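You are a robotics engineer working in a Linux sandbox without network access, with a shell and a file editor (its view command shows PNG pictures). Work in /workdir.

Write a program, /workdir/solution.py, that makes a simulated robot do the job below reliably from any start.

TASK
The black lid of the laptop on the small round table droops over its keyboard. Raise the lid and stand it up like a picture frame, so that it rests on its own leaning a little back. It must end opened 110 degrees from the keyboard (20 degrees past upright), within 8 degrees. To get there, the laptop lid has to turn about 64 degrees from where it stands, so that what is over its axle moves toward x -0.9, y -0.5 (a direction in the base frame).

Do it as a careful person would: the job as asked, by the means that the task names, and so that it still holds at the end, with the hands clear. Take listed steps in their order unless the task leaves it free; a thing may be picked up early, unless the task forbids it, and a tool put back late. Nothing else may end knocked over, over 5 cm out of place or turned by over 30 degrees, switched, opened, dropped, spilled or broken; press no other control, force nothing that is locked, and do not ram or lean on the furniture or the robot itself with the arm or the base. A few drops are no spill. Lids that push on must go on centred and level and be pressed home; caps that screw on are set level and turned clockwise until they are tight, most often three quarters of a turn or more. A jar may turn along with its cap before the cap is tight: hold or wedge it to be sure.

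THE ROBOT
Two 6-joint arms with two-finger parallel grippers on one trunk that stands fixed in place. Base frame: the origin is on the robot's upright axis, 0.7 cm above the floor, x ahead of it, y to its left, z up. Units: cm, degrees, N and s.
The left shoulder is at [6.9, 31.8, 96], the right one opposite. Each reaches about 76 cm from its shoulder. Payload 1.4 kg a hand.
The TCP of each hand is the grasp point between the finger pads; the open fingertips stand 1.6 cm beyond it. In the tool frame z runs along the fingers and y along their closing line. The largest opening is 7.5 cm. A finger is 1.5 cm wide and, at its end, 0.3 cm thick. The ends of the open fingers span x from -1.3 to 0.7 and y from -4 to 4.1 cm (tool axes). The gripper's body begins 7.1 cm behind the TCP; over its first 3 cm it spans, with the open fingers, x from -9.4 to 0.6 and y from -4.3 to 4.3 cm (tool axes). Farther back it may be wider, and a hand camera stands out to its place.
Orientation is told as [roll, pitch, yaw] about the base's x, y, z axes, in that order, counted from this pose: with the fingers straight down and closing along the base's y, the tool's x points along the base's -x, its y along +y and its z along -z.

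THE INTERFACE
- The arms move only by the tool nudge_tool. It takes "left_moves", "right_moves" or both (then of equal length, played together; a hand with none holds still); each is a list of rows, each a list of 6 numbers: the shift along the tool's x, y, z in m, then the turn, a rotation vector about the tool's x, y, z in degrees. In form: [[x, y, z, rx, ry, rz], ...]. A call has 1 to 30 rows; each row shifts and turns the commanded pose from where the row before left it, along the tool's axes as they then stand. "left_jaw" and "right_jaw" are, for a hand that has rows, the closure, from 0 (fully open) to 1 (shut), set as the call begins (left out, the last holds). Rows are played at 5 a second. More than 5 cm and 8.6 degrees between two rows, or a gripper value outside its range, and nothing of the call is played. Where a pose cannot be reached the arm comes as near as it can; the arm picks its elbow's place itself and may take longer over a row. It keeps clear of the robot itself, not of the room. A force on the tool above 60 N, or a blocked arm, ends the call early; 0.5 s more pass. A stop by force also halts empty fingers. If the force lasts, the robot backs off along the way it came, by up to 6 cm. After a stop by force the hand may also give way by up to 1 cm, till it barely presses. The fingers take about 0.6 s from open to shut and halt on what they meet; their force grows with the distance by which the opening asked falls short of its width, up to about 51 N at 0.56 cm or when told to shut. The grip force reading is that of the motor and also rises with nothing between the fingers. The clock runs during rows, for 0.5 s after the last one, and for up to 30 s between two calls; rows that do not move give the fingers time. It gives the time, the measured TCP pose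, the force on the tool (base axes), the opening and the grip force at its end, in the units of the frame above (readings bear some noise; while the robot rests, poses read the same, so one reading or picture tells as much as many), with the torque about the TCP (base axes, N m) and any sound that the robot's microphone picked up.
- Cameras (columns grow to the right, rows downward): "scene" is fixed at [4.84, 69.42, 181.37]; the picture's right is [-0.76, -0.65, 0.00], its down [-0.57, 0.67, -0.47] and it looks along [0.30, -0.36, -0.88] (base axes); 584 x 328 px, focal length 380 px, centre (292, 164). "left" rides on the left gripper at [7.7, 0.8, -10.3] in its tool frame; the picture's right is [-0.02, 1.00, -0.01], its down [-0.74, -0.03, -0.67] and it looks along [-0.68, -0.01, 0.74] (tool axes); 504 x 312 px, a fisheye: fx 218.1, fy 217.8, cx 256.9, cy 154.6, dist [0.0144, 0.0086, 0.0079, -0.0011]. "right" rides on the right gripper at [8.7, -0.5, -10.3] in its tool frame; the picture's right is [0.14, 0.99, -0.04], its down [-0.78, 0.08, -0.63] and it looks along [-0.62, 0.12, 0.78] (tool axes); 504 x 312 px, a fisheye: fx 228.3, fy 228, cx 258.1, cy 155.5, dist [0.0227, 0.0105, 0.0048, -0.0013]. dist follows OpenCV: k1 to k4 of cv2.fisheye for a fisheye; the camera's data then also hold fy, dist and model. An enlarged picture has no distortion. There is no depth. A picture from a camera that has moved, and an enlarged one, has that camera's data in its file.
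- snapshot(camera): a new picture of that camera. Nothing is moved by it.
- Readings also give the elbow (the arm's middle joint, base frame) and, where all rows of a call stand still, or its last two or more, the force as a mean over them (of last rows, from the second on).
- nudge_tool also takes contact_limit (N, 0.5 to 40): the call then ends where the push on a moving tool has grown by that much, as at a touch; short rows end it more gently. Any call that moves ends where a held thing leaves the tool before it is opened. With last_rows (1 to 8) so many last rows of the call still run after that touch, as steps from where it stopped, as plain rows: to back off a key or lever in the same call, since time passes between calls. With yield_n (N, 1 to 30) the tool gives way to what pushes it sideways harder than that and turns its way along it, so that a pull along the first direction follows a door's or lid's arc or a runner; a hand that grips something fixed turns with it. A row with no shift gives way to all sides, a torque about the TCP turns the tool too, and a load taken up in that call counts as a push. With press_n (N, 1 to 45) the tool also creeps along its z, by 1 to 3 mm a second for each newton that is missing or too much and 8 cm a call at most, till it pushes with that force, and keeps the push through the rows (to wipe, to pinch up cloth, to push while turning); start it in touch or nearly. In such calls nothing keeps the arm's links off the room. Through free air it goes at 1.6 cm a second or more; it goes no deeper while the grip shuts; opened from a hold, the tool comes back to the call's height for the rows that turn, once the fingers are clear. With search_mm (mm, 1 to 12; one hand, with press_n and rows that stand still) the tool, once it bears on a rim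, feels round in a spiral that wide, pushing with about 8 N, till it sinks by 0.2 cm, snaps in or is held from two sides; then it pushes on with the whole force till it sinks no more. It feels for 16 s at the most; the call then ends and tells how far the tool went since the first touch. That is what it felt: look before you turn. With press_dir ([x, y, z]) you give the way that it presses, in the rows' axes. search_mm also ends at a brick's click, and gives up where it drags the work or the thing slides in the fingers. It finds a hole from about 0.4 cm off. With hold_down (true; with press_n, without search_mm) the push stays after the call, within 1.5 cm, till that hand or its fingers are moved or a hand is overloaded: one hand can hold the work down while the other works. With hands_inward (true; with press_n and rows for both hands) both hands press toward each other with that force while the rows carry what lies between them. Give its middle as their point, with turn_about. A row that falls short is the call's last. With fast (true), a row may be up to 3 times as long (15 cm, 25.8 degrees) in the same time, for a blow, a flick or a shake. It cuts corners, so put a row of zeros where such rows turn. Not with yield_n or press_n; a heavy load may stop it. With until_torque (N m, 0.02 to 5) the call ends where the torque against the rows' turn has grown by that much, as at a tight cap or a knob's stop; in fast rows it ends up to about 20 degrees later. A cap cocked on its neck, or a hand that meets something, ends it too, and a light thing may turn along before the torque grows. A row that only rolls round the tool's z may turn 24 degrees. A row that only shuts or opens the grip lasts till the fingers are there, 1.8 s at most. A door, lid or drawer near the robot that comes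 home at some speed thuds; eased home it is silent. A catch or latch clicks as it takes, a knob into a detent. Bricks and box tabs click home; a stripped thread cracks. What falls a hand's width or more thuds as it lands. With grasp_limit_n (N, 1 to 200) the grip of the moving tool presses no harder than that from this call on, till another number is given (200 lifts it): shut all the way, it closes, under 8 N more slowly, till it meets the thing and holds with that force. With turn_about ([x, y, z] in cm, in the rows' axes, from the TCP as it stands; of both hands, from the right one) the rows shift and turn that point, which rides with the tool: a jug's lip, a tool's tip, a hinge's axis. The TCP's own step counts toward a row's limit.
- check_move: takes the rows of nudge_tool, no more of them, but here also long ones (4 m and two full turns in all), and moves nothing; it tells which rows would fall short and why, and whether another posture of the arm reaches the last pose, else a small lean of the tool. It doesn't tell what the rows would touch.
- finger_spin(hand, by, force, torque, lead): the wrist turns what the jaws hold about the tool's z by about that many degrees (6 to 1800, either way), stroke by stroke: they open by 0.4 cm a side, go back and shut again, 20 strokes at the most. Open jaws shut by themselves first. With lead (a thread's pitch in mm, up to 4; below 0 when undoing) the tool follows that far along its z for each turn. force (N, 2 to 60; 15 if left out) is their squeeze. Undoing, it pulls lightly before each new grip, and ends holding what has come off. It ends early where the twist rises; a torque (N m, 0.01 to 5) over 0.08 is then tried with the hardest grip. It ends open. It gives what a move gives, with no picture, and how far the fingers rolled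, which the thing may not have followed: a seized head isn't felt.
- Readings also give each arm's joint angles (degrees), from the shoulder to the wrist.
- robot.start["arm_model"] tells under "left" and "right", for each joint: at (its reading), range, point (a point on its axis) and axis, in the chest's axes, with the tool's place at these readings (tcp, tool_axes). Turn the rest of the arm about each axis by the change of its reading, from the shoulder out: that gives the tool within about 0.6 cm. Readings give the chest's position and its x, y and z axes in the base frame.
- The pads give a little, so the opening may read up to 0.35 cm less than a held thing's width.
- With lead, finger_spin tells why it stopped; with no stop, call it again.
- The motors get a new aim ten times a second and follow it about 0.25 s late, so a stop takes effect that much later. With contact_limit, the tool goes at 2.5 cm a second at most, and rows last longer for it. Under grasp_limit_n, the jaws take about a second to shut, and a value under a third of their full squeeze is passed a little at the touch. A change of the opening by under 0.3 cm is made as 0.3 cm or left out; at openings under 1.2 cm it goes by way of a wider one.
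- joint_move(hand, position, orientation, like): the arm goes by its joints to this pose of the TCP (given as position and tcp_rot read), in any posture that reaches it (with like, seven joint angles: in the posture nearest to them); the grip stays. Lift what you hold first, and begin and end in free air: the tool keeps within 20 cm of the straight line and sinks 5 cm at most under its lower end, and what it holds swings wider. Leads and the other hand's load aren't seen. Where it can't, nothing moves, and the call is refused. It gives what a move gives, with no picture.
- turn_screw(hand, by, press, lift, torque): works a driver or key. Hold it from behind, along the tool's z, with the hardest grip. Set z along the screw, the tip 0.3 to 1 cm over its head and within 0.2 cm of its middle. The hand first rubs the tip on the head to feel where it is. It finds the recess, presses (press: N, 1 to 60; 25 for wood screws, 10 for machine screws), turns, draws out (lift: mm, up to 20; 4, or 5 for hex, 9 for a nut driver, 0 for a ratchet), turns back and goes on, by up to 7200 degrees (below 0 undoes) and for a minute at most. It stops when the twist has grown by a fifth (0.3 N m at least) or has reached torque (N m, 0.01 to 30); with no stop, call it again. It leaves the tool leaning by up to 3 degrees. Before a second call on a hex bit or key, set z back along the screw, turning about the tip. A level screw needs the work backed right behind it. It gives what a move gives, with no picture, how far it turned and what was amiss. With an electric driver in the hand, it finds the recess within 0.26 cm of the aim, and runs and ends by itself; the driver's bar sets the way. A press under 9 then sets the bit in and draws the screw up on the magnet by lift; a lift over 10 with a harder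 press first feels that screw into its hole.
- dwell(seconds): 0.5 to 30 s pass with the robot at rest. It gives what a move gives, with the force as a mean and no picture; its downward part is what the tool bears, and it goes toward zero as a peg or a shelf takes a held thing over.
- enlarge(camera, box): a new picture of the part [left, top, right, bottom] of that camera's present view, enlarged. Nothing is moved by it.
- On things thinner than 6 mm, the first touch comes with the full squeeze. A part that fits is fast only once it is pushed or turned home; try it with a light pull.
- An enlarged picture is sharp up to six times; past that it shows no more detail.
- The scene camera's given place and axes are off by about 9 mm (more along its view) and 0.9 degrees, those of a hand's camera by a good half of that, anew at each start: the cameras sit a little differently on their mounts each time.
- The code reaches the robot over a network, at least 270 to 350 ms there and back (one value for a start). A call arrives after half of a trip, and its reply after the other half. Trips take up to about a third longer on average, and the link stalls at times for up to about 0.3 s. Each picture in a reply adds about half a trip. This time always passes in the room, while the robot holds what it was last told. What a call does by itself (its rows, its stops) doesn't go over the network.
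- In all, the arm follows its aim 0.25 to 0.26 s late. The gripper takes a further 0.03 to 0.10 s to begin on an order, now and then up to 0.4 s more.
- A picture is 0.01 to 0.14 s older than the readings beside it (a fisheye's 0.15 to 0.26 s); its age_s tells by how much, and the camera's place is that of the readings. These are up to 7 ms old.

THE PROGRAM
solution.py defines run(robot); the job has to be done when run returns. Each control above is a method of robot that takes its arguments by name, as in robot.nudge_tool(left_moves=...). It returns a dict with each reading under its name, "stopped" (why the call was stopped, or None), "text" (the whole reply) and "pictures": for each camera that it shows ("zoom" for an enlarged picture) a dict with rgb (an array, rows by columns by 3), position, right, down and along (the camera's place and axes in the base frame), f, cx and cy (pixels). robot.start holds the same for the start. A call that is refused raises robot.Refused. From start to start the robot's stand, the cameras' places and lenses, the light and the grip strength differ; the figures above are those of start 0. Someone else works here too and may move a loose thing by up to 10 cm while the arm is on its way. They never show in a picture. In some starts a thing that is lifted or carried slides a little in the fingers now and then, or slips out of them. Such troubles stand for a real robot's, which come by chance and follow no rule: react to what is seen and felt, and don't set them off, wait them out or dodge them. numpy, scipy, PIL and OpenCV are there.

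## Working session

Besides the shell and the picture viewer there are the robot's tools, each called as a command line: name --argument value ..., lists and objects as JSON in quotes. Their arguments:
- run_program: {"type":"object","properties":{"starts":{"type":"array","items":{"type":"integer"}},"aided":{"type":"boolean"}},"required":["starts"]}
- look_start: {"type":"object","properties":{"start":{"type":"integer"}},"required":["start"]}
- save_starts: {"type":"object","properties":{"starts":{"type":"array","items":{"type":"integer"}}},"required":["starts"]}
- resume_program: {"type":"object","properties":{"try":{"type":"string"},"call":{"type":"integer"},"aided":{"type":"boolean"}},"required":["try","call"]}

Start 0 reads:
time: 0.0
left_position: [18.8, 62.7, 88.28]
left_tcp_rot: [0.2, 0.5, 0.2]
left_contact_force: [-0.5, 0.7, 0.3]
left_wrist_torque: [0.05, 0.01, -0.01]
left_width: 7.51
left_gripper_force: 0.0
left_joint angles: [-62.0, 24.6, 0.0, 97.0, 58.5, 90.5, -61.8]
left_elbow: [12.1, 41.5, 120.0]
right_position: [39.44, -30.04, 88.44]
right_tcp_rot: [0.4, 0.6, 0.0]
right_contact_force: [-0.3, -1.0, 0.0]
right_wrist_torque: [0.02, 0.03, 0.03]
right_width: 7.51
right_gripper_force: 0.1
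right_joint angles: [-0.2, 26.7, 0.0, 93.5, 60.3, 89.6, -0.2]
right_elbow: [19.9, -30.09, 119.59]
chest position: [0.0, -0.01, 96.01]
chest axes: [[1.0, 0.0, 0.0], [0.0, 1.0, 0.0], [0.0, 0.0, 1.0]]
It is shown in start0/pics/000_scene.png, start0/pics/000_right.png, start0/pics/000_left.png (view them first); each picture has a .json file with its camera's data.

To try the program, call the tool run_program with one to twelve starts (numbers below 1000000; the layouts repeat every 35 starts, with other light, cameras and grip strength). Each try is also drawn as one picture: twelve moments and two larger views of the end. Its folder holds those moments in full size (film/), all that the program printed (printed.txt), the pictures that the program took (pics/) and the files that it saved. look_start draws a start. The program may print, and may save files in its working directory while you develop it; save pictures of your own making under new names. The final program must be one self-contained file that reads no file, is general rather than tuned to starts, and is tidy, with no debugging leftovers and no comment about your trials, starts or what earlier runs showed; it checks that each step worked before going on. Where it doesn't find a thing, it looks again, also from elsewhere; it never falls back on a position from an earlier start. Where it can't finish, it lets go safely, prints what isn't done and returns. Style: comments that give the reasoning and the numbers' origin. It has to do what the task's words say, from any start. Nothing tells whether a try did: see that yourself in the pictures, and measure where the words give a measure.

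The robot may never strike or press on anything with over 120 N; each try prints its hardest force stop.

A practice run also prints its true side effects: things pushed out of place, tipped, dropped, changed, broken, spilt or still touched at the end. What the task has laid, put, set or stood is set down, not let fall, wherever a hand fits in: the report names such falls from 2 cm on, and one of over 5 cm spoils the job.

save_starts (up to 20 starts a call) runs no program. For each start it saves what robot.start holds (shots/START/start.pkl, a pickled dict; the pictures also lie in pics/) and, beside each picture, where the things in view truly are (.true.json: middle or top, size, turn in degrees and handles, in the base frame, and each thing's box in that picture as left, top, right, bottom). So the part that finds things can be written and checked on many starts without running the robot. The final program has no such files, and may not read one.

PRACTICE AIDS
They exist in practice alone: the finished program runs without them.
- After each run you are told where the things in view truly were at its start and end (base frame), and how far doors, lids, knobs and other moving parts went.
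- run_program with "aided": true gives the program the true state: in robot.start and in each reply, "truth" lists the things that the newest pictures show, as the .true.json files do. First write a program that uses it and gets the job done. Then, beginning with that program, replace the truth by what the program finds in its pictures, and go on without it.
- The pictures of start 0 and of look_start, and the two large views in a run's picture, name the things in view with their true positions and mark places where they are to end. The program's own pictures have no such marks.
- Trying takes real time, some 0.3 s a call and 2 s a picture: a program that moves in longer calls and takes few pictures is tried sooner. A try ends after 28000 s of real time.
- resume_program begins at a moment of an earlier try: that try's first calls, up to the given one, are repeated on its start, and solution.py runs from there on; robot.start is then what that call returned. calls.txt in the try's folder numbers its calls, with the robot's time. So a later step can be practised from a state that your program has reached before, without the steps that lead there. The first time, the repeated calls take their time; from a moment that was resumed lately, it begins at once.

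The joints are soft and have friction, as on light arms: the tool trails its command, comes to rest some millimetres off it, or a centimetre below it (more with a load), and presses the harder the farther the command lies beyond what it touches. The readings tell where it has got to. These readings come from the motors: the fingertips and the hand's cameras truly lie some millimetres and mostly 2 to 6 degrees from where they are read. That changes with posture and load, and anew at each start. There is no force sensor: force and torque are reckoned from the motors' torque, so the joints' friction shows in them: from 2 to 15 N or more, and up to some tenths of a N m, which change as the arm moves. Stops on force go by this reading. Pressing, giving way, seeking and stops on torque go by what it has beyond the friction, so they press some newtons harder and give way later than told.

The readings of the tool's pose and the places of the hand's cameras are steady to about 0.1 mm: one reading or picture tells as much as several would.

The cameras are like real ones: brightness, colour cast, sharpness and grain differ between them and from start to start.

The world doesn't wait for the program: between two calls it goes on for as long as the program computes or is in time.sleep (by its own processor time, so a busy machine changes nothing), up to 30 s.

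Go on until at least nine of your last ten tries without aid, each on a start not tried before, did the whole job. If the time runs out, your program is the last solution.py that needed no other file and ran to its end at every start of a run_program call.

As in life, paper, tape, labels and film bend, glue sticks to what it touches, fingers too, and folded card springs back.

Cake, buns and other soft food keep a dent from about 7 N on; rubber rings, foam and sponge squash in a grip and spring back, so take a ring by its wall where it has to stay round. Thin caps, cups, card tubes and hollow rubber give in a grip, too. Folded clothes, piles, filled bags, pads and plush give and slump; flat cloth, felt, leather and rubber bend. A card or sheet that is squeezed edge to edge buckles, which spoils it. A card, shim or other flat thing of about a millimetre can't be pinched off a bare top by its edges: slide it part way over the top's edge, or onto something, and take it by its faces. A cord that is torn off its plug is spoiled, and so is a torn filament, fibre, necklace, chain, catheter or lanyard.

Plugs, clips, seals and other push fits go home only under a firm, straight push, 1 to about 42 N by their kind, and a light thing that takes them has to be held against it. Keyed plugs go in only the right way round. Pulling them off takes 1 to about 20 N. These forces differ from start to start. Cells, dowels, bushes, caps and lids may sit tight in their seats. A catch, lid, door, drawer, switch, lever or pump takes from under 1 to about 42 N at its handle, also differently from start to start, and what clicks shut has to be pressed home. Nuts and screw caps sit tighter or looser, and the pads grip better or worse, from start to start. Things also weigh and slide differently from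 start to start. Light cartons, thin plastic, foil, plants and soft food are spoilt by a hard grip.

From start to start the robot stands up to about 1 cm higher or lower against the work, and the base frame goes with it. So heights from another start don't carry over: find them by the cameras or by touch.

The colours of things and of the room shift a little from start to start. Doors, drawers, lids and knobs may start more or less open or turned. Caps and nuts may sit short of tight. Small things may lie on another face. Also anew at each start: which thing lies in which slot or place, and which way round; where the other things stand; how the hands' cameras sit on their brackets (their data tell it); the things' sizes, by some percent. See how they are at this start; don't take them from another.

```bash
cd /workdir; ls -laR . | head -50; cat start0/pics/*.json; nproc; python3 -c "import cv2, scipy, numpy; print(cv2.__version__, scipy.__version__, numpy.__version__)"
```

```text
.:
total 16
drwxr-xr-x  4 agent agent 4096 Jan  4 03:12 .
drwxr-xr-x 22 root  root  4096 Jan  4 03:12 ..
drwxr-xr-x  2 agent agent 4096 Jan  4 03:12 pics
drwxr-xr-x  3 agent agent 4096 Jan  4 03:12 start0

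./pics:
total 8
drwxr-xr-x 2 agent agent 4096 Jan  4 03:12 .
drwxr-xr-x 4 agent agent 4096 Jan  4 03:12 ..

./start0:
total 12
drwxr-xr-x 3 agent agent 4096 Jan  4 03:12 .
drwxr-xr-x 4 agent agent 4096 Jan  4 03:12 ..
drwxr-xr-x 2 agent agent 4096 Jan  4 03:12 pics

./start0/pics:
total 804
drwxr-xr-x 2 agent agent   4096 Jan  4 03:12 .
drwxr-xr-x 3 agent agent   4096 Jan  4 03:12 ..
-rw-r--r-- 1 agent agent    272 Jan  1  1970 000_left.json
-rw-r--r-- 1 agent agent 257935 Jan  1  1970 000_left.png
-rw-r--r-- 1 agent agent    269 Jan  1  1970 000_right.json
-rw-r--r-- 1 agent agent 228083 Jan  1  1970 000_right.png
-rw-r--r-- 1 agent agent    196 Jan  1  1970 000_scene.json
-rw-r--r-- 1 agent agent 311643 Jan  1  1970 000_scene.png
{"position": [11.18, 63.28, 98.68], "right": [0.0204, 0.9997, 0.0152], "down": [0.7432, -0.0253, 0.6685], "along": [0.6688, -0.0023, -0.7435], "f": 218.1, "cx": 256.9, "cy": 154.6, "fy": 217.8, "dist": [0.0144, 0.0086, 0.0079, -0.0011], "model": "fisheye", "age_s": 0.203}{"position": [30.79, -30.54, 98.88], "right": [-0.1392, 0.989, 0.051], "down": [0.782, 0.0782, 0.6184], "along": [0.6075, 0.1259, -0.7843], "f": 228.3, "cx": 258.1, "cy": 155.5, "fy": 228.0, "dist": [0.0227, 0.0105, 0.0048, -0.0013], "model": "fisheye", "age_s": 0.201}{"position": [4.84, 69.42, 181.37], "right": [-0.7625, -0.6469, 0.0], "down": [-0.5715, 0.6736, -0.4688], "along": [0.3033, -0.3574, -0.8833], "f": 379.5, "cx": 292.0, "cy": 164.0, "age_s": 0.048}2
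4.12.0 1.16.1 2.3.5
```

View /workdir/start0/pics/000_scene.png

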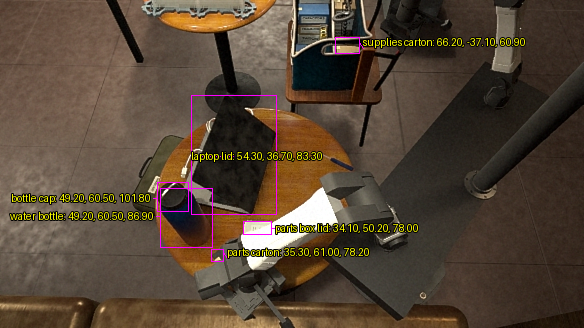

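View /workdir/start0/pics/000_right.png

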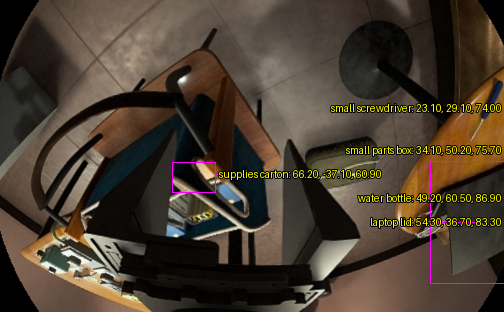

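View /workdir/start0/pics/000_left.png

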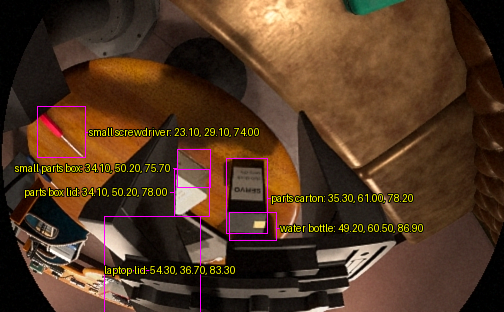

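save_starts --starts '[0,1,2,3,4,5,6,7,8,9,10,11,12,13,14,15,16,17,18,19]'

```text
shots/0: start.pkl, pics/000_scene.true.json, pics/000_right.true.json, pics/000_left.true.json
shots/1: start.pkl, pics/000_scene.true.json, pics/000_right.true.json, pics/000_left.true.json
shots/2: start.pkl, pics/000_scene.true.json, pics/000_right.true.json, pics/000_left.true.json
shots/3: start.pkl, pics/000_scene.true.json, pics/000_right.true.json, pics/000_left.true.json
shots/4: start.pkl, pics/000_scene.true.json, pics/000_right.true.json, pics/000_left.true.json
shots/5: start.pkl, pics/000_scene.true.json, pics/000_right.true.json, pics/000_left.true.json
shots/6: start.pkl, pics/000_scene.true.json, pics/000_right.true.json, pics/000_left.true.json
shots/7: start.pkl, pics/000_scene.true.json, pics/000_right.true.json, pics/000_left.true.json
shots/8: start.pkl, pics/000_scene.true.json, pics/000_right.true.json, pics/000_left.true.json
shots/9: start.pkl, pics/000_scene.true.json, pics/000_right.true.json, pics/000_left.true.json
shots/10: start.pkl, pics/000_scene.true.json, pics/000_right.true.json, pics/000_left.true.json
shots/11: start.pkl, pics/000_scene.true.json, pics/000_right.true.json, pics/000_left.true.json
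shots/12: start.pkl, pics/000_scene.true.json, pics/000_right.true.json, pics/000_left.true.json
shots/13: start.pkl, pics/000_scene.true.json, pics/000_right.true.json, pics/000_left.true.json
shots/14: start.pkl, pics/000_scene.true.json, pics/000_right.true.json, pics/000_left.true.json
shots/15: start.pkl, pics/000_scene.true.json, pics/000_right.true.json, pics/000_left.true.json
shots/16: start.pkl, pics/000_scene.true.json, pics/000_right.true.json, pics/000_left.true.json
shots/17: start.pkl, pics/000_scene.true.json, pics/000_right.true.json, pics/000_left.true.json
shots/18: start.pkl, pics/000_scene.true.json, pics/000_right.true.json, pics/000_left.true.json
shots/19: start.pkl, pics/000_scene.true.json, pics/000_right.true.json, pics/000_left.true.json
```

look_start --start 1

```text
time: 0.0
left_position: [39.78, 30.09, 88.42]
left_tcp_rot: [-0.4, -0.2, 0.1]
left_contact_force: [0.4, -0.6, 0.7]
left_wrist_torque: [0.0, 0.0, 0.02]
left_width: 7.5
left_gripper_force: 0.0
left_joint angles: [-0.3, 26.8, 0.0, 93.3, 59.7, 89.6, -0.2]
left_elbow: [19.91, 30.1, 119.6]
right_position: [39.76, -30.01, 88.59]
right_tcp_rot: [-0.3, -0.2, 0.5]
right_contact_force: [0.0, -0.4, 0.5]
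right_wrist_torque: [0.0, -0.01, 0.03]
right_width: 7.5
right_gripper_force: 0.0
right_joint angles: [0.2, 26.7, 0.0, 93.2, 59.9, 90.3, -0.3]
right_elbow: [19.8, -29.99, 119.59]
chest position: [-0.0, -0.0, 96.01]
chest axes: [[1.0, 0.0, 0.0], [0.0, 1.0, 0.0], [0.0, 0.0, 1.0]]
pictures: runs/002_start1/pics/000_scene.png, runs/002_start1/pics/000_right.png, runs/002_start1/pics/000_left.png
```

save_starts --starts '[20,21,22,23,24,25,26,27,28,29,30,31,32,33,34,35,36,37,38,39]'

```text
shots/20: start.pkl, pics/000_scene.true.json, pics/000_right.true.json, pics/000_left.true.json
shots/21: start.pkl, pics/000_scene.true.json, pics/000_right.true.json, pics/000_left.true.json
shots/22: start.pkl, pics/000_scene.true.json, pics/000_right.true.json, pics/000_left.true.json
shots/23: start.pkl, pics/000_scene.true.json, pics/000_right.true.json, pics/000_left.true.json
shots/24: start.pkl, pics/000_scene.true.json, pics/000_right.true.json, pics/000_left.true.json
shots/25: start.pkl, pics/000_scene.true.json, pics/000_right.true.json, pics/000_left.true.json
shots/26: start.pkl, pics/000_scene.true.json, pics/000_right.true.json, pics/000_left.true.json
shots/27: start.pkl, pics/000_scene.true.json, pics/000_right.true.json, pics/000_left.true.json
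shots/28: start.pkl, pics/000_scene.true.json, pics/000_right.true.json, pics/000_left.true.json
shots/29: start.pkl, pics/000_scene.true.json, pics/000_right.true.json, pics/000_left.true.json
shots/30: start.pkl, pics/000_scene.true.json, pics/000_right.true.json, pics/000_left.true.json
shots/31: start.pkl, pics/000_scene.true.json, pics/000_right.true.json, pics/000_left.true.json
shots/32: start.pkl, pics/000_scene.true.json, pics/000_right.true.json, pics/000_left.true.json
shots/33: start.pkl, pics/000_scene.true.json, pics/000_right.true.json, pics/000_left.true.json
shots/34: start.pkl, pics/000_scene.true.json, pics/000_right.true.json, pics/000_left.true.json
shots/35: start.pkl, pics/000_scene.true.json, pics/000_right.true.json, pics/000_left.true.json
shots/36: start.pkl, pics/000_scene.true.json, pics/000_right.true.json, pics/000_left.true.json
shots/37: start.pkl, pics/000_scene.true.json, pics/000_right.true.json, pics/000_left.true.json
shots/38: start.pkl, pics/000_scene.true.json, pics/000_right.true.json, pics/000_left.true.json
shots/39: start.pkl, pics/000_scene.true.json, pics/000_right.true.json, pics/000_left.true.json
```

```bash
cd /workdir; ls -R shots/0; cat shots/0/pics/000_scene.true.json; echo; python3 -c "
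import pickle
d=pickle.load(open('shots/0/start.pkl','rb'))
for k,v in d.items():
    if k=='pictures':
        for c,p in v.items():
            print(c,{kk:(vv if kk!='rgb' else vv.shape) for kk,vv in p.items()})
    else: print(k,':',v)
"
```

```text
shots/0:
pics
start.pkl

shots/0/pics:
000_left.json
000_left.png
000_left.true.json
000_right.json
000_right.png
000_right.true.json
000_scene.json
000_scene.png
000_scene.true.json
{"time_s": 0.0, "things": [{"name": "laptop lid", "centre": [54.3, 36.7, 83.3], "handles": [[60.9, 40.3, 91.2]], "moves": "turns", "axis": [0.48, -0.88, 0.0], "pivot": [54.8, 20.2, 74.8], "now": 46.4, "shut_open": [0.0, 130.0], "box": [191, 95, 276, 214]}, {"name": "parts carton", "centre": [35.3, 61.0, 78.2], "size": [4.7, 4.7, 9.7], "yaw": 170.0, "tilt": 0, "foot_top_z": [73.3, 83.0], "box": [211, 249, 223, 261]}, {"name": "parts box lid", "centre": [34.1, 50.2, 78.0], "size": [8.0, 8.0, 1.1], "yaw": 127.0, "tilt": 0, "foot_top_z": [77.4, 78.5], "box": [243, 221, 271, 234]}, {"name": "small parts box", "centre": [34.1, 50.2, 75.7], "size": [7.5, 7.5, 4.8], "yaw": 127.0, "tilt": 0, "foot_top_z": [73.3, 78.1]}, {"name": "water bottle", "centre": [49.2, 60.5, 86.9], "size": [8.6, 8.6, 27.2], "yaw": 95.0, "tilt": 0, "foot_top_z": [73.3, 100.5], "box": [160, 188, 212, 247]}, {"name": "bottle cap", "centre": [49.2, 60.5, 101.8], "size": [6.4, 6.4, 5.2], "yaw": 95.0, "tilt": 0, "foot_top_z": [99.2, 104.4], "box": [157, 182, 188, 211]}, {"name": "small screwdriver", "centre": [23.1, 29.1, 74.0], "size": [1.4, 1.4, 13.6], "yaw": -65.0, "tilt": 90, "foot_top_z": [73.0, 74.9]}, {"name": "supplies carton", "centre": [66.2, -37.1, 60.9], "size": [13.0, 9.4, 6.0], "yaw": 131.0, "tilt": 0, "foot_top_z": [57.9, 63.9], "box": [335, 37, 359, 53]}]}
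stopped : None
text : time: 0.0
left_position: [18.8, 62.7, 88.28]
left_tcp_rot: [0.2, 0.5, 0.2]
left_contact_force: [-0.5, 0.7, 0.3]
left_wrist_torque: [0.05, 0.01, -0.01]
left_width: 7.51
left_gripper_force: 0.0
left_joint angles: [-62.0, 24.6, 0.0, 97.0, 58.5, 90.5, -61.8]
left_elbow: [12.1, 41.5, 120.0]
right_position: [39.44, -30.04, 88.44]
right_tcp_rot: [0.4, 0.6, 0.0]
right_contact_force: [-0.3, -1.0, 0.0]
right_wrist_torque: [0.02, 0.03, 0.03]
right_width: 7.51
right_gripper_force: 0.1
right_joint angles: [-0.2, 26.7, 0.0, 93.5, 60.3, 89.6, -0.2]
right_elbow: [19.9, -30.09, 119.59]
chest position: [0.0, -0.01, 96.01]
chest axes: [[1.0, 0.0, 0.0], [0.0, 1.0, 0.0], [0.0, 0.0, 1.0]]
time : 0.0
left_position : [18.8, 62.7, 88.28]
left_tcp_rot : [0.2, 0.5, 0.2]
left_contact_force : [-0.5, 0.7, 0.3]
left_wrist_torque : [0.05, 0.01, -0.01]
left_width : 7.51
left_gripper_force : 0.0
left_joint angles : [-62.0, 24.6, 0.0, 97.0, 58.5, 90.5, -61.8]
left_elbow : [12.1, 41.5, 120.0]
right_position : [39.44, -30.04, 88.44]
right_tcp_rot : [0.4, 0.6, 0.0]
right_contact_force : [-0.3, -1.0, 0.0]
right_wrist_torque : [0.02, 0.03, 0.03]
right_width : 7.51
right_gripper_force : 0.1
right_joint angles : [-0.2, 26.7, 0.0, 93.5, 60.3, 89.6, -0.2]
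right_elbow : [19.9, -30.09, 119.59]
chest position : [0.0, -0.01, 96.01]
chest axes : [[1.0, 0.0, 0.0], [0.0, 1.0, 0.0], [0.0, 0.0, 1.0]]
scene {'position': array([  4.84,  69.42, 181.37]), 'right': array([-0.7625, -0.6469,  0.    ]), 'down': array([-0.5715,  0.6736, -0.4688]), 'along': array([ 0.3033, -0.3574, -0.8833]), 'f': 379.5, 'cx': 292.0, 'cy': 164.0, 'age_s': 0.048, 'rgb': (328, 584, 3)}
right {'position': array([ 30.79, -30.54,  98.88]), 'right': array([-0.1392,  0.989 ,  0.051 ]), 'down': array([0.782 , 0.0782, 0.6184]), 'along': array([ 0.6075,  0.1259, -0.7843]), 'f': 228.3, 'cx': 258.1, 'cy': 155.5, 'fy': 228.0, 'dist': array([ 0.0227,  0.0105,  0.0048, -0.0013]), 'model': 'fisheye', 'age_s': 0.201, 'rgb': (312, 504, 3)}
left {'position': array([11.18, 63.28, 98.68]), 'right': array([0.0204, 0.9997, 0.0152]), 'down': array([ 0.7432, -0.0253,  0.6685]), 'along': array([ 0.6688, -0.0023, -0.7435]), 'f': 218.1, 'cx': 256.9, 'cy': 154.6, 'fy': 217.8, 'dist': array([ 0.0144,  0.0086,  0.0079, -0.0011]), 'model': 'fisheye', 'age_s': 0.203, 'rgb': (312, 504, 3)}
arm_model : {'left': {'at': [-62.02, 24.61, 0.0, 97.01, 58.46, 90.54, -61.85], 'range': [[-148.0, 173.0], [-88.0, 118.0], [0.0, 0.0], [2.0, 175.0], [-88.0, 88.0], [2.0, 178.0], [-118.0, 118.0]], 'point': [[6.0, 30.0, -4.09], [6.94, 31.77, 0.0], [6.94, 31.77, 0.0], [12.1, 41.47, 24.0], [23.36, 62.68, 16.26], [25.21, 66.16, 8.86], [23.32, 62.68, 5.33]], 'axis': [[0.0, 0.0, -1.0], [-0.8831, 0.4692, 0.0], [0.0, 0.0, 0.0], [-0.8831, 0.4692, 0.0], [-0.8831, 0.4692, 0.0], [0.4692, 0.8831, -0.0016], [0.0091, -0.0031, 1.0]], 'slides': [False, False, False, False, False, False, False], 'tcp': [18.8, 62.7, -7.73], 'tool_axes': [[-1.0, -0.003, 0.0091], [-0.003, 1.0, 0.0031], [-0.0091, 0.0031, -1.0]]}, 'right': {'at':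 [-0.23, 26.7, 0.0, 93.51, 60.35, 89.59, -0.24], 'range': [[-148.0, 173.0], [-88.0, 118.0], [0.0, 0.0], [2.0, 175.0], [-88.0, 88.0], [2.0, 178.0], [-118.0, 118.0]], 'point': [[6.0, -30.0, -4.09], [8.0, -30.01, 0.0], [8.0, -30.01, 0.0], [19.86, -30.05, 23.58], [44.05, -30.15, 16.44], [47.93, -30.17, 9.0], [43.95, -30.13, 5.51]], 'axis': [[0.0, 0.0, 1.0], [0.0041, 1.0, 0.0], [0.0, 0.0, 0.0], [0.0041, 1.0, 0.0], [0.0041, 1.0, 0.0], [-0.9999, 0.0041, 0.0098], [-0.0098, 0.0073, -0.9999]], 'slides': [False, False, False, False, False, False, False], 'tcp': [39.42, -30.03, -7.54], 'tool_axes': [[-1.0, -0.0001, 0.0098], [-0.0001, 1.0, 0.0073], [-0.0098, 0.0073, -0.9999]]}}
```

View /workdir/runs/002_start1/pics/000_scene.png

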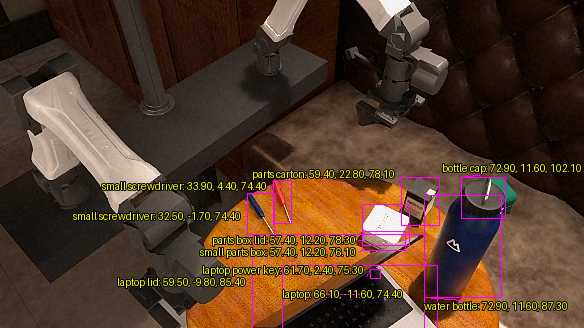

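```bash
cd /workdir; cat > tab.py <<'E'
import pickle,json,glob,numpy as np
for s in range(40):
    d=pickle.load(open(f'shots/{s}/start.pkl','rb'))
    T={}
    for c in ['scene','left','right']:
        for t in json.load(open(f'shots/{s}/pics/000_{c}.true.json'))['things']:
            T.setdefault(t['name'],t)
    l=T.get('laptop lid'); b=T.get('laptop'); w=T.get('water bottle')
    print(s,'cam',d['pictures']['scene']['position'].round(0),d['pictures']['scene']['f'],'L',np.round(d['left_position']),'R',np.round(d['right_position']))
    if l: print('    lid',l['centre'],'h',l['handles'],'ax',l['axis'],'piv',l['pivot'],l['now'],l['shut_open'])
    if b: print('    base',b['centre'],b['size'],b['yaw'],b['foot_top_z'], 'bottle',w and w['centre'])
E
python3 tab.py
cat > sheet.py <<'E'
import sys,cv2,numpy as np
def sheet(files,out,cols,scale=1.0,labels=None):
    ims=[cv2.imread(f) for f in files]
    h=max(i.shape[0] for i in ims); w=max(i.shape[1] for i in ims)
    rows=(len(ims)+cols-1)//cols
    S=np.zeros((rows*h,cols*w,3),np.uint8)
    for k,i in enumerate(ims):
        i=i.copy()
        cv2.putText(i,str(labels[k] if labels else k),(5,22),0,0.7,(0,255,255),2)
        S[k//cols*h:k//cols*h+i.shape[0],k%cols*w:k%cols*w+i.shape[1]]=i
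    if scale!=1: S=cv2.resize(S,None,fx=scale,fy=scale,interpolation=cv2.INTER_AREA)
    cv2.imwrite(out,S)
if __name__=='__main__':
    for a in range(0,36,12):
        sheet([f'shots/{s}/pics/000_scene.png' for s in range(a,a+12)],f'pics/sheet{a}.png',3,labels=list(range(a,a+12)))
E
python3 sheet.py
```

```text
0 cam [  5.  69. 181.] 379.5 L [19. 63. 88.] R [ 39. -30.  88.]
    lid [54.3, 36.7, 83.3] h [[60.9, 40.3, 91.2]] ax [0.48, -0.88, 0.0] piv [54.8, 20.2, 74.8] 46.4 [0.0, 130.0]
1 cam [ 80. -43. 159.] 450.6 L [40. 30. 88.] R [ 40. -30.  89.]
    lid [59.5, -9.8, 85.4] h [[64.4, -11.1, 95.1]] ax [-0.27, -0.96, 0.0] piv [51.1, -22.8, 75.2] 62.9 [0.0, 130.0]
    base [66.1, -11.6, 74.4] [22.8, 1.5, 29.6] 165.0 [73.7, 75.2] bottle [72.9, 11.6, 87.3]
2 cam [ 23.  51. 160.] 380.9 L [40. 30. 88.] R [ 40. -30.  88.]
    lid [55.1, -2.6, 86.1] h [[60.1, -3.9, 95.8]] ax [-0.26, -0.97, 0.0] piv [46.7, -15.7, 75.9] 62.3 [0.0, 130.0]
    base [61.6, -4.3, 75.2] [22.8, 1.5, 29.6] 165.0 [74.4, 76.0] bottle [68.9, 19.3, 88.0]
3 cam [  9.  79. 177.] 450.6 L [39. 30. 89.] R [ 40. -30.  88.]
    lid [58.7, -4.1, 85.5] h [[63.9, -5.6, 95.1]] ax [-0.27, -0.96, 0.0] piv [49.8, -17.0, 75.5] 60.4 [0.0, 130.0]
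    base [64.9, -5.9, 74.8] [22.8, 1.5, 29.6] 164.0 [74.0, 75.6] bottle [71.2, 16.3, 87.6]
4 cam [ 88. -42. 150.] 450.6 L [40. 30. 89.] R [ 40. -30.  88.]
    lid [61.3, -0.5, 83.5] h [[68.4, -1.5, 91.9]] ax [-0.14, -0.99, 0.0] piv [52.3, -14.1, 74.7] 49.4 [0.0, 130.0]
    base [65.8, -1.2, 74.0] [22.8, 1.5, 29.6] 172.0 [73.2, 74.8] bottle [67.9, 21.8, 86.8]
5 cam [ 29. -50. 163.] 362.2 L [40. 30. 88.] R [ 40. -30.  88.]
    lid [58.7, 5.0, 84.9] h [[65.5, 4.4, 93.5]] ax [-0.09, -1.0, 0.0] piv [50.7, -9.1, 75.8] 51.5 [0.0, 130.0]
    base [63.6, 4.6, 75.1] [22.8, 1.5, 29.6] 175.0 [74.4, 75.9] bottle [67.0, 28.9, 88.0]
6 cam [ -0. -57. 192.] 450.6 L [40. 30. 89.] R [ 40. -30.  88.]
    lid [57.8, 0.8, 86.0] h [[62.4, 0.3, 95.9]] ax [-0.09, -1.0, 0.0] piv [52.1, -13.6, 75.6] 64.7 [0.0, 130.0]
    base [64.9, 0.1, 74.9] [22.8, 1.5, 29.6] 175.0 [74.1, 75.7] bottle [69.7, 21.0, 87.7]
7 cam [115.  -9. 154.] 450.6 L [19. 63. 88.] R [ 40. -30.  88.]
    lid [54.4, 40.1, 84.6] h [[61.1, 43.7, 92.6]] ax [0.47, -0.88, 0.0] piv [54.8, 23.6, 76.2] 46.4 [0.0, 130.0]
8 cam [ 42. -46. 169.] 450.6 L [40. 30. 88.] R [ 40. -30.  89.]
    lid [62.9, -11.0, 85.1] h [[69.6, -13.0, 93.6]] ax [-0.28, -0.96, 0.0] piv [52.3, -23.4, 76.2] 50.5 [0.0, 130.0]
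    base [67.5, -12.3, 75.5] [22.8, 1.5, 29.6] 164.0 [74.7, 76.2] bottle [75.0, 11.0, 88.3]
9 cam [ 27. -62. 153.] 313.7 L [19. 63. 89.] R [ 40. -30.  88.]
    lid [51.5, 39.7, 86.0] h [[55.7, 41.9, 95.9]] ax [0.47, -0.88, 0.0] piv [54.5, 24.5, 75.6] 64.4 [0.0, 130.0]
10 cam [ 13.  74. 183.] 450.6 L [40. 30. 89.] R [ 40. -30.  88.]
    lid [63.5, 1.9, 84.4] h [[70.3, 1.2, 92.9]] ax [-0.1, -0.99, 0.0] piv [55.3, -12.2, 75.4] 51.0 [0.0, 130.0]
    base [68.3, 1.4, 74.6] [22.8, 1.5, 29.6] 174.0 [73.9, 75.4] bottle [72.3, 26.3, 87.5]
11 cam [ 17. -43. 162.] 387.1 L [40. 30. 89.] R [ 40. -30.  88.]
    lid [63.9, -3.4, 84.4] h [[71.3, -5.4, 92.2]] ax [-0.26, -0.97, 0.0] piv [52.8, -15.8, 76.0] 45.7 [0.0, 130.0]
    base [67.7, -4.5, 75.3] [22.8, 1.5, 29.6] 165.0 [74.5, 76.1] bottle [76.8, 16.6, 88.1]
12 cam [ 15. -32. 168.] 450.6 L [40. 30. 88.] R [ 40. -30.  89.]
    lid [63.2, -3.7, 85.3] h [[68.2, -4.6, 95.0]] ax [-0.17, -0.99, 0.0] piv [56.0, -17.5, 75.1] 62.1 [0.0, 130.0]
    base [69.8, -4.8, 74.4] [22.8, 1.5, 29.6] 170.0 [73.6, 75.2] bottle [70.2, 20.7, 87.2]
13 cam [ 25. -48. 161.] 381.6 L [40. 30. 89.] R [ 40. -30.  88.]
    lid [60.2, 0.1, 84.8] h [[65.6, -0.7, 94.3]] ax [-0.14, -0.99, 0.0] piv [52.9, -13.8, 74.9] 60.0 [0.0, 130.0]
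    base [66.4, -0.8, 74.1] [22.8, 1.5, 29.6] 172.0 [73.4, 74.9] bottle [70.2, 20.5, 87.0]
14 cam [ 16.  66. 191.] 450.6 L [40. 30. 88.] R [ 40. -30.  88.]
    lid [61.4, -0.7, 85.6] h [[67.1, -2.0, 94.9]] ax [-0.23, -0.97, 0.0] piv [52.6, -13.8, 75.9] 57.7 [0.0, 130.0]
    base [67.1, -2.0, 75.1] [22.8, 1.5, 29.6] 167.0 [74.4, 75.9] bottle [69.2, 21.4, 88.0]
15 cam [ 51. -62. 149.] 450.6 L [39. 30. 89.] R [ 40. -30.  88.]
    lid [58.0, -0.4, 85.2] h [[63.0, -1.4, 95.0]] ax [-0.19, -0.98, 0.0] piv [50.3, -14.0, 75.1] 62.0 [0.0, 130.0]
    base [64.5, -1.7, 74.4] [22.8, 1.5, 29.6] 169.0 [73.6, 75.2] bottle [67.4, 21.5, 87.2]
16 cam [  2.  68. 181.] 450.6 L [40. 30. 88.] R [ 40. -30.  89.]
    lid [63.4, -2.0, 84.5] h [[68.6, -2.7, 94.2]] ax [-0.15, -0.99, 0.0] piv [56.2, -15.9, 74.5] 61.0 [0.0, 130.0]
    base [69.8, -2.9, 73.8] [22.8, 1.5, 29.6] 171.0 [73.0, 74.5] bottle [75.8, 18.2, 86.6]
17 cam [ 11.  67. 190.] 450.6 L [40. 30. 88.] R [ 40. -30.  88.]
    lid [58.9, -7.8, 85.1] h [[65.9, -9.4, 93.4]] ax [-0.22, -0.97, 0.0] piv [48.8, -20.7, 76.3] 49.2 [0.0, 130.0]
    base [63.3, -8.8, 75.6] [22.8, 1.5, 29.6] 167.0 [74.8, 76.4] bottle [70.9, 12.7, 88.4]
18 cam [ 76. -58. 147.] 445.5 L [40. 30. 89.] R [ 39. -30.  88.]
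    lid [62.4, -5.1, 84.7] h [[70.0, -6.4, 92.6]] ax [-0.18, -0.98, 0.0] piv [52.5, -18.3, 76.3] 45.7 [0.0, 130.0]
    base [66.4, -5.8, 75.6] [22.8, 1.5, 29.6] 170.0 [74.8, 76.3] bottle [72.8, 18.4, 88.4]
19 cam [  1.  90. 166.] 388.2 L [19. 63. 88.] R [ 40. -30.  88.]
    lid [57.7, 36.9, 84.6] h [[64.4, 40.4, 92.6]] ax [0.46, -0.89, 0.0] piv [58.1, 20.4, 76.1] 46.8 [0.0, 130.0]
20 cam [ 24. -70. 189.] 450.6 L [40. 30. 89.] R [ 40. -30.  88.]
    lid [58.2, -6.2, 84.1] h [[64.4, -7.4, 93.1]] ax [-0.19, -0.98, 0.0] piv [49.4, -19.5, 74.6] 55.0 [0.0, 130.0]
    base [63.6, -7.2, 73.9] [22.8, 1.5, 29.6] 169.0 [73.1, 74.7] bottle [67.7, 17.0, 86.7]
21 cam [ 29. -52. 161.] 437.4 L [40. 30. 89.] R [ 40. -30.  88.]
    lid [57.7, -9.2, 85.9] h [[63.8, -10.8, 94.9]] ax [-0.25, -0.97, 0.0] piv [48.2, -22.1, 76.4] 55.0 [0.0, 130.0]
    base [63.0, -10.6, 75.7] [22.8, 1.5, 29.6] 166.0 [74.9, 76.5] bottle [69.3, 11.0, 88.5]
22 cam [ 38. -56. 157.] 450.6 L [40. 30. 88.] R [ 39. -30.  88.]
    lid [57.5, -10.7, 85.1] h [[62.3, -12.2, 94.9]] ax [-0.29, -0.96, 0.0] piv [48.6, -23.5, 75.0] 62.4 [0.0, 130.0]
    base [63.9, -12.7, 74.2] [22.8, 1.5, 29.6] 163.0 [73.5, 75.0] bottle [72.0, 7.0, 87.1]
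23 cam [  7.  57. 193.] 450.6 L [40. 30. 88.] R [ 39. -30.  88.]
    lid [60.1, -1.8, 83.6] h [[67.4, -2.7, 91.8]] ax [-0.12, -0.99, 0.0] piv [51.2, -15.6, 74.9] 48.0 [0.0, 130.0]
    base [64.4, -2.3, 74.2] [22.8, 1.5, 29.6] 173.0 [73.4, 75.0] bottle [68.7, 19.2, 87.0]
24 cam [ 23. -64. 193.] 450.6 L [40. 30. 88.] R [ 40. -30.  88.]
    lid [58.4, 2.1, 84.1] h [[64.6, 1.0, 93.1]] ax [-0.18, -0.98, 0.0] piv [49.8, -11.4, 74.6] 55.0 [0.0, 130.0]
    base [63.8, 1.2, 73.9] [22.8, 1.5, 29.6] 170.0 [73.1, 74.7] bottle [66.0, 22.1, 86.7]
25 cam [ 31. -45. 167.] 450.6 L [40. 30. 88.] R [ 40. -30.  88.]
    lid [61.9, -8.1, 85.5] h [[67.0, -9.5, 95.2]] ax [-0.27, -0.96, 0.0] piv [53.1, -21.0, 75.5] 61.3 [0.0, 130.0]
    base [68.2, -9.9, 74.8] [22.8, 1.5, 29.6] 164.0 [74.0, 75.5] bottle [74.8, 11.6, 87.6]
26 cam [ 15.  49. 158.] 404.0 L [40. 30. 88.] R [ 40. -30.  88.]
    lid [58.4, 3.5, 84.8] h [[65.6, 2.5, 93.1]] ax [-0.13, -0.99, 0.0] piv [49.5, -10.2, 76.1] 48.6 [0.0, 130.0]
    base [62.8, 2.9, 75.4] [22.8, 1.5, 29.6] 172.0 [74.6, 76.2] bottle [67.7, 26.0, 88.2]
27 cam [ 69. -61. 149.] 450.6 L [40. 30. 88.] R [ 40. -30.  88.]
    lid [62.6, 0.5, 85.7] h [[67.5, -0.4, 95.5]] ax [-0.16, -0.99, 0.0] piv [55.5, -13.4, 75.6] 62.7 [0.0, 130.0]
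    base [69.3, -0.6, 74.8] [22.8, 1.5, 29.6] 171.0 [74.1, 75.6] bottle [75.2, 21.0, 87.7]
28 cam [ 79.  49. 151.] 450.6 L [40. 30. 89.] R [ 40. -30.  88.]
    lid [57.8, -9.6, 84.5] h [[63.9, -11.4, 93.5]] ax [-0.28, -0.96, 0.0] piv [47.9, -22.1, 75.0] 55.0 [0.0, 130.0]
    base [63.1, -11.1, 74.3] [22.8, 1.5, 29.6] 164.0 [73.5, 75.1] bottle [69.5, 10.9, 87.1]
29 cam [143.  -9. 158.] 450.6 L [40. 30. 89.] R [ 40. -30.  88.]
    lid [59.6, -1.2, 85.4] h [[65.8, -1.9, 94.4]] ax [-0.12, -0.99, 0.0] piv [51.8, -15.2, 76.0] 55.0 [0.0, 130.0]
    base [65.0, -1.8, 75.2] [22.8, 1.5, 29.6] 173.0 [74.5, 76.0] bottle [68.0, 19.5, 88.1]
30 cam [  5. -53. 198.] 450.6 L [40. 30. 89.] R [ 40. -30.  88.]
    lid [57.7, 1.2, 86.8] h [[62.2, 0.4, 96.8]] ax [-0.18, -0.98, 0.0] piv [50.7, -12.6, 76.5] 65.0 [0.0, 130.0]
    base [64.7, -0.1, 75.7] [22.8, 1.5, 29.6] 169.0 [75.0, 76.5] bottle [65.4, 20.8, 88.6]
31 cam [  9. -59. 193.] 450.6 L [40. 30. 89.] R [ 40. -30.  88.]
    lid [62.8, -8.9, 84.8] h [[68.8, -10.7, 93.8]] ax [-0.3, -0.95, 0.0] piv [52.6, -21.2, 75.3] 55.0 [0.0, 130.0]
    base [68.0, -10.5, 74.6] [22.8, 1.5, 29.6] 163.0 [73.8, 75.4] bottle [72.9, 11.9, 87.4]
32 cam [ 10.  61. 192.] 450.6 L [40. 30. 89.] R [ 40. -30.  88.]
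    lid [59.1, 3.9, 84.4] h [[65.8, 2.9, 93.1]] ax [-0.15, -0.99, 0.0] piv [50.5, -9.8, 75.2] 52.1 [0.0, 130.0]
    base [64.1, 3.2, 74.5] [22.8, 1.5, 29.6] 172.0 [73.8, 75.3] bottle [68.6, 25.7, 87.4]
33 cam [ 23.  54. 157.] 361.6 L [40. 30. 89.] R [ 40. -30.  88.]
    lid [66.0, -1.6, 84.7] h [[73.6, -2.9, 92.6]] ax [-0.17, -0.99, 0.0] piv [56.1, -14.9, 76.3] 45.7 [0.0, 130.0]
    base [70.0, -2.3, 75.6] [22.8, 1.5, 29.6] 170.0 [74.8, 76.4] bottle [73.4, 24.1, 88.4]
34 cam [ 21.  40. 165.] 374.6 L [40. 30. 89.] R [ 40. -30.  88.]
    lid [65.5, 0.5, 83.4] h [[72.7, -0.6, 91.6]] ax [-0.16, -0.99, 0.0] piv [56.3, -13.0, 74.6] 48.7 [0.0, 130.0]
35 cam [ 66.  98. 153.] 450.6 L [19. 63. 88.] R [ 40. -30.  88.]
    lid [54.3, 36.7, 83.3] h [[60.9, 40.3, 91.2]] ax [0.48, -0.88, 0.0] piv [54.8, 20.2, 74.8] 46.4 [0.0, 130.0]
36 cam [ 21.  80. 180.] 450.6 L [40. 30. 89.] R [ 40. -30.  89.]
    lid [59.5, -9.8, 85.4] h [[64.4, -11.1, 95.1]] ax [-0.27, -0.96, 0.0] piv [51.1, -22.8, 75.2] 62.9 [0.0, 130.0]
    base [66.1, -11.6, 74.4] [22.8, 1.5, 29.6] 165.0 [73.7, 75.2] bottle [72.9, 11.6, 87.3]
37 cam [ 33.  48. 165.] 395.2 L [40. 30. 89.] R [ 40. -30.  88.]
    lid [55.1, -2.6, 86.1] h [[60.1, -3.9, 95.8]] ax [-0.26, -0.97, 0.0] piv [46.7, -15.7, 75.9] 62.3 [0.0, 130.0]
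    base [61.6, -4.3, 75.2] [22.8, 1.5, 29.6] 165.0 [74.4, 76.0] bottle [68.9, 19.3, 88.0]
38 cam [ 31.  62. 150.] 450.6 L [39. 30. 89.] R [ 40. -30.  88.]
    lid [58.7, -4.1, 85.5] h [[63.9, -5.6, 95.1]] ax [-0.27, -0.96, 0.0] piv [49.8, -17.0, 75.5] 60.4 [0.0, 130.0]
    base [64.9, -5.9, 74.8] [22.8, 1.5, 29.6] 164.0 [74.0, 75.6] bottle [71.2, 16.3, 87.6]
39 cam [ 11.  47. 154.] 381.0 L [40. 30. 89.] R [ 40. -30.  88.]
    lid [61.3, -0.5, 83.5] h [[68.4, -1.5, 91.9]] ax [-0.14, -0.99, 0.0] piv [52.3, -14.1, 74.7] 49.4 [0.0, 130.0]
    base [65.8, -1.2, 74.0] [22.8, 1.5, 29.6] 172.0 [73.2, 74.8] bottle [67.9, 21.8, 86.8]
```

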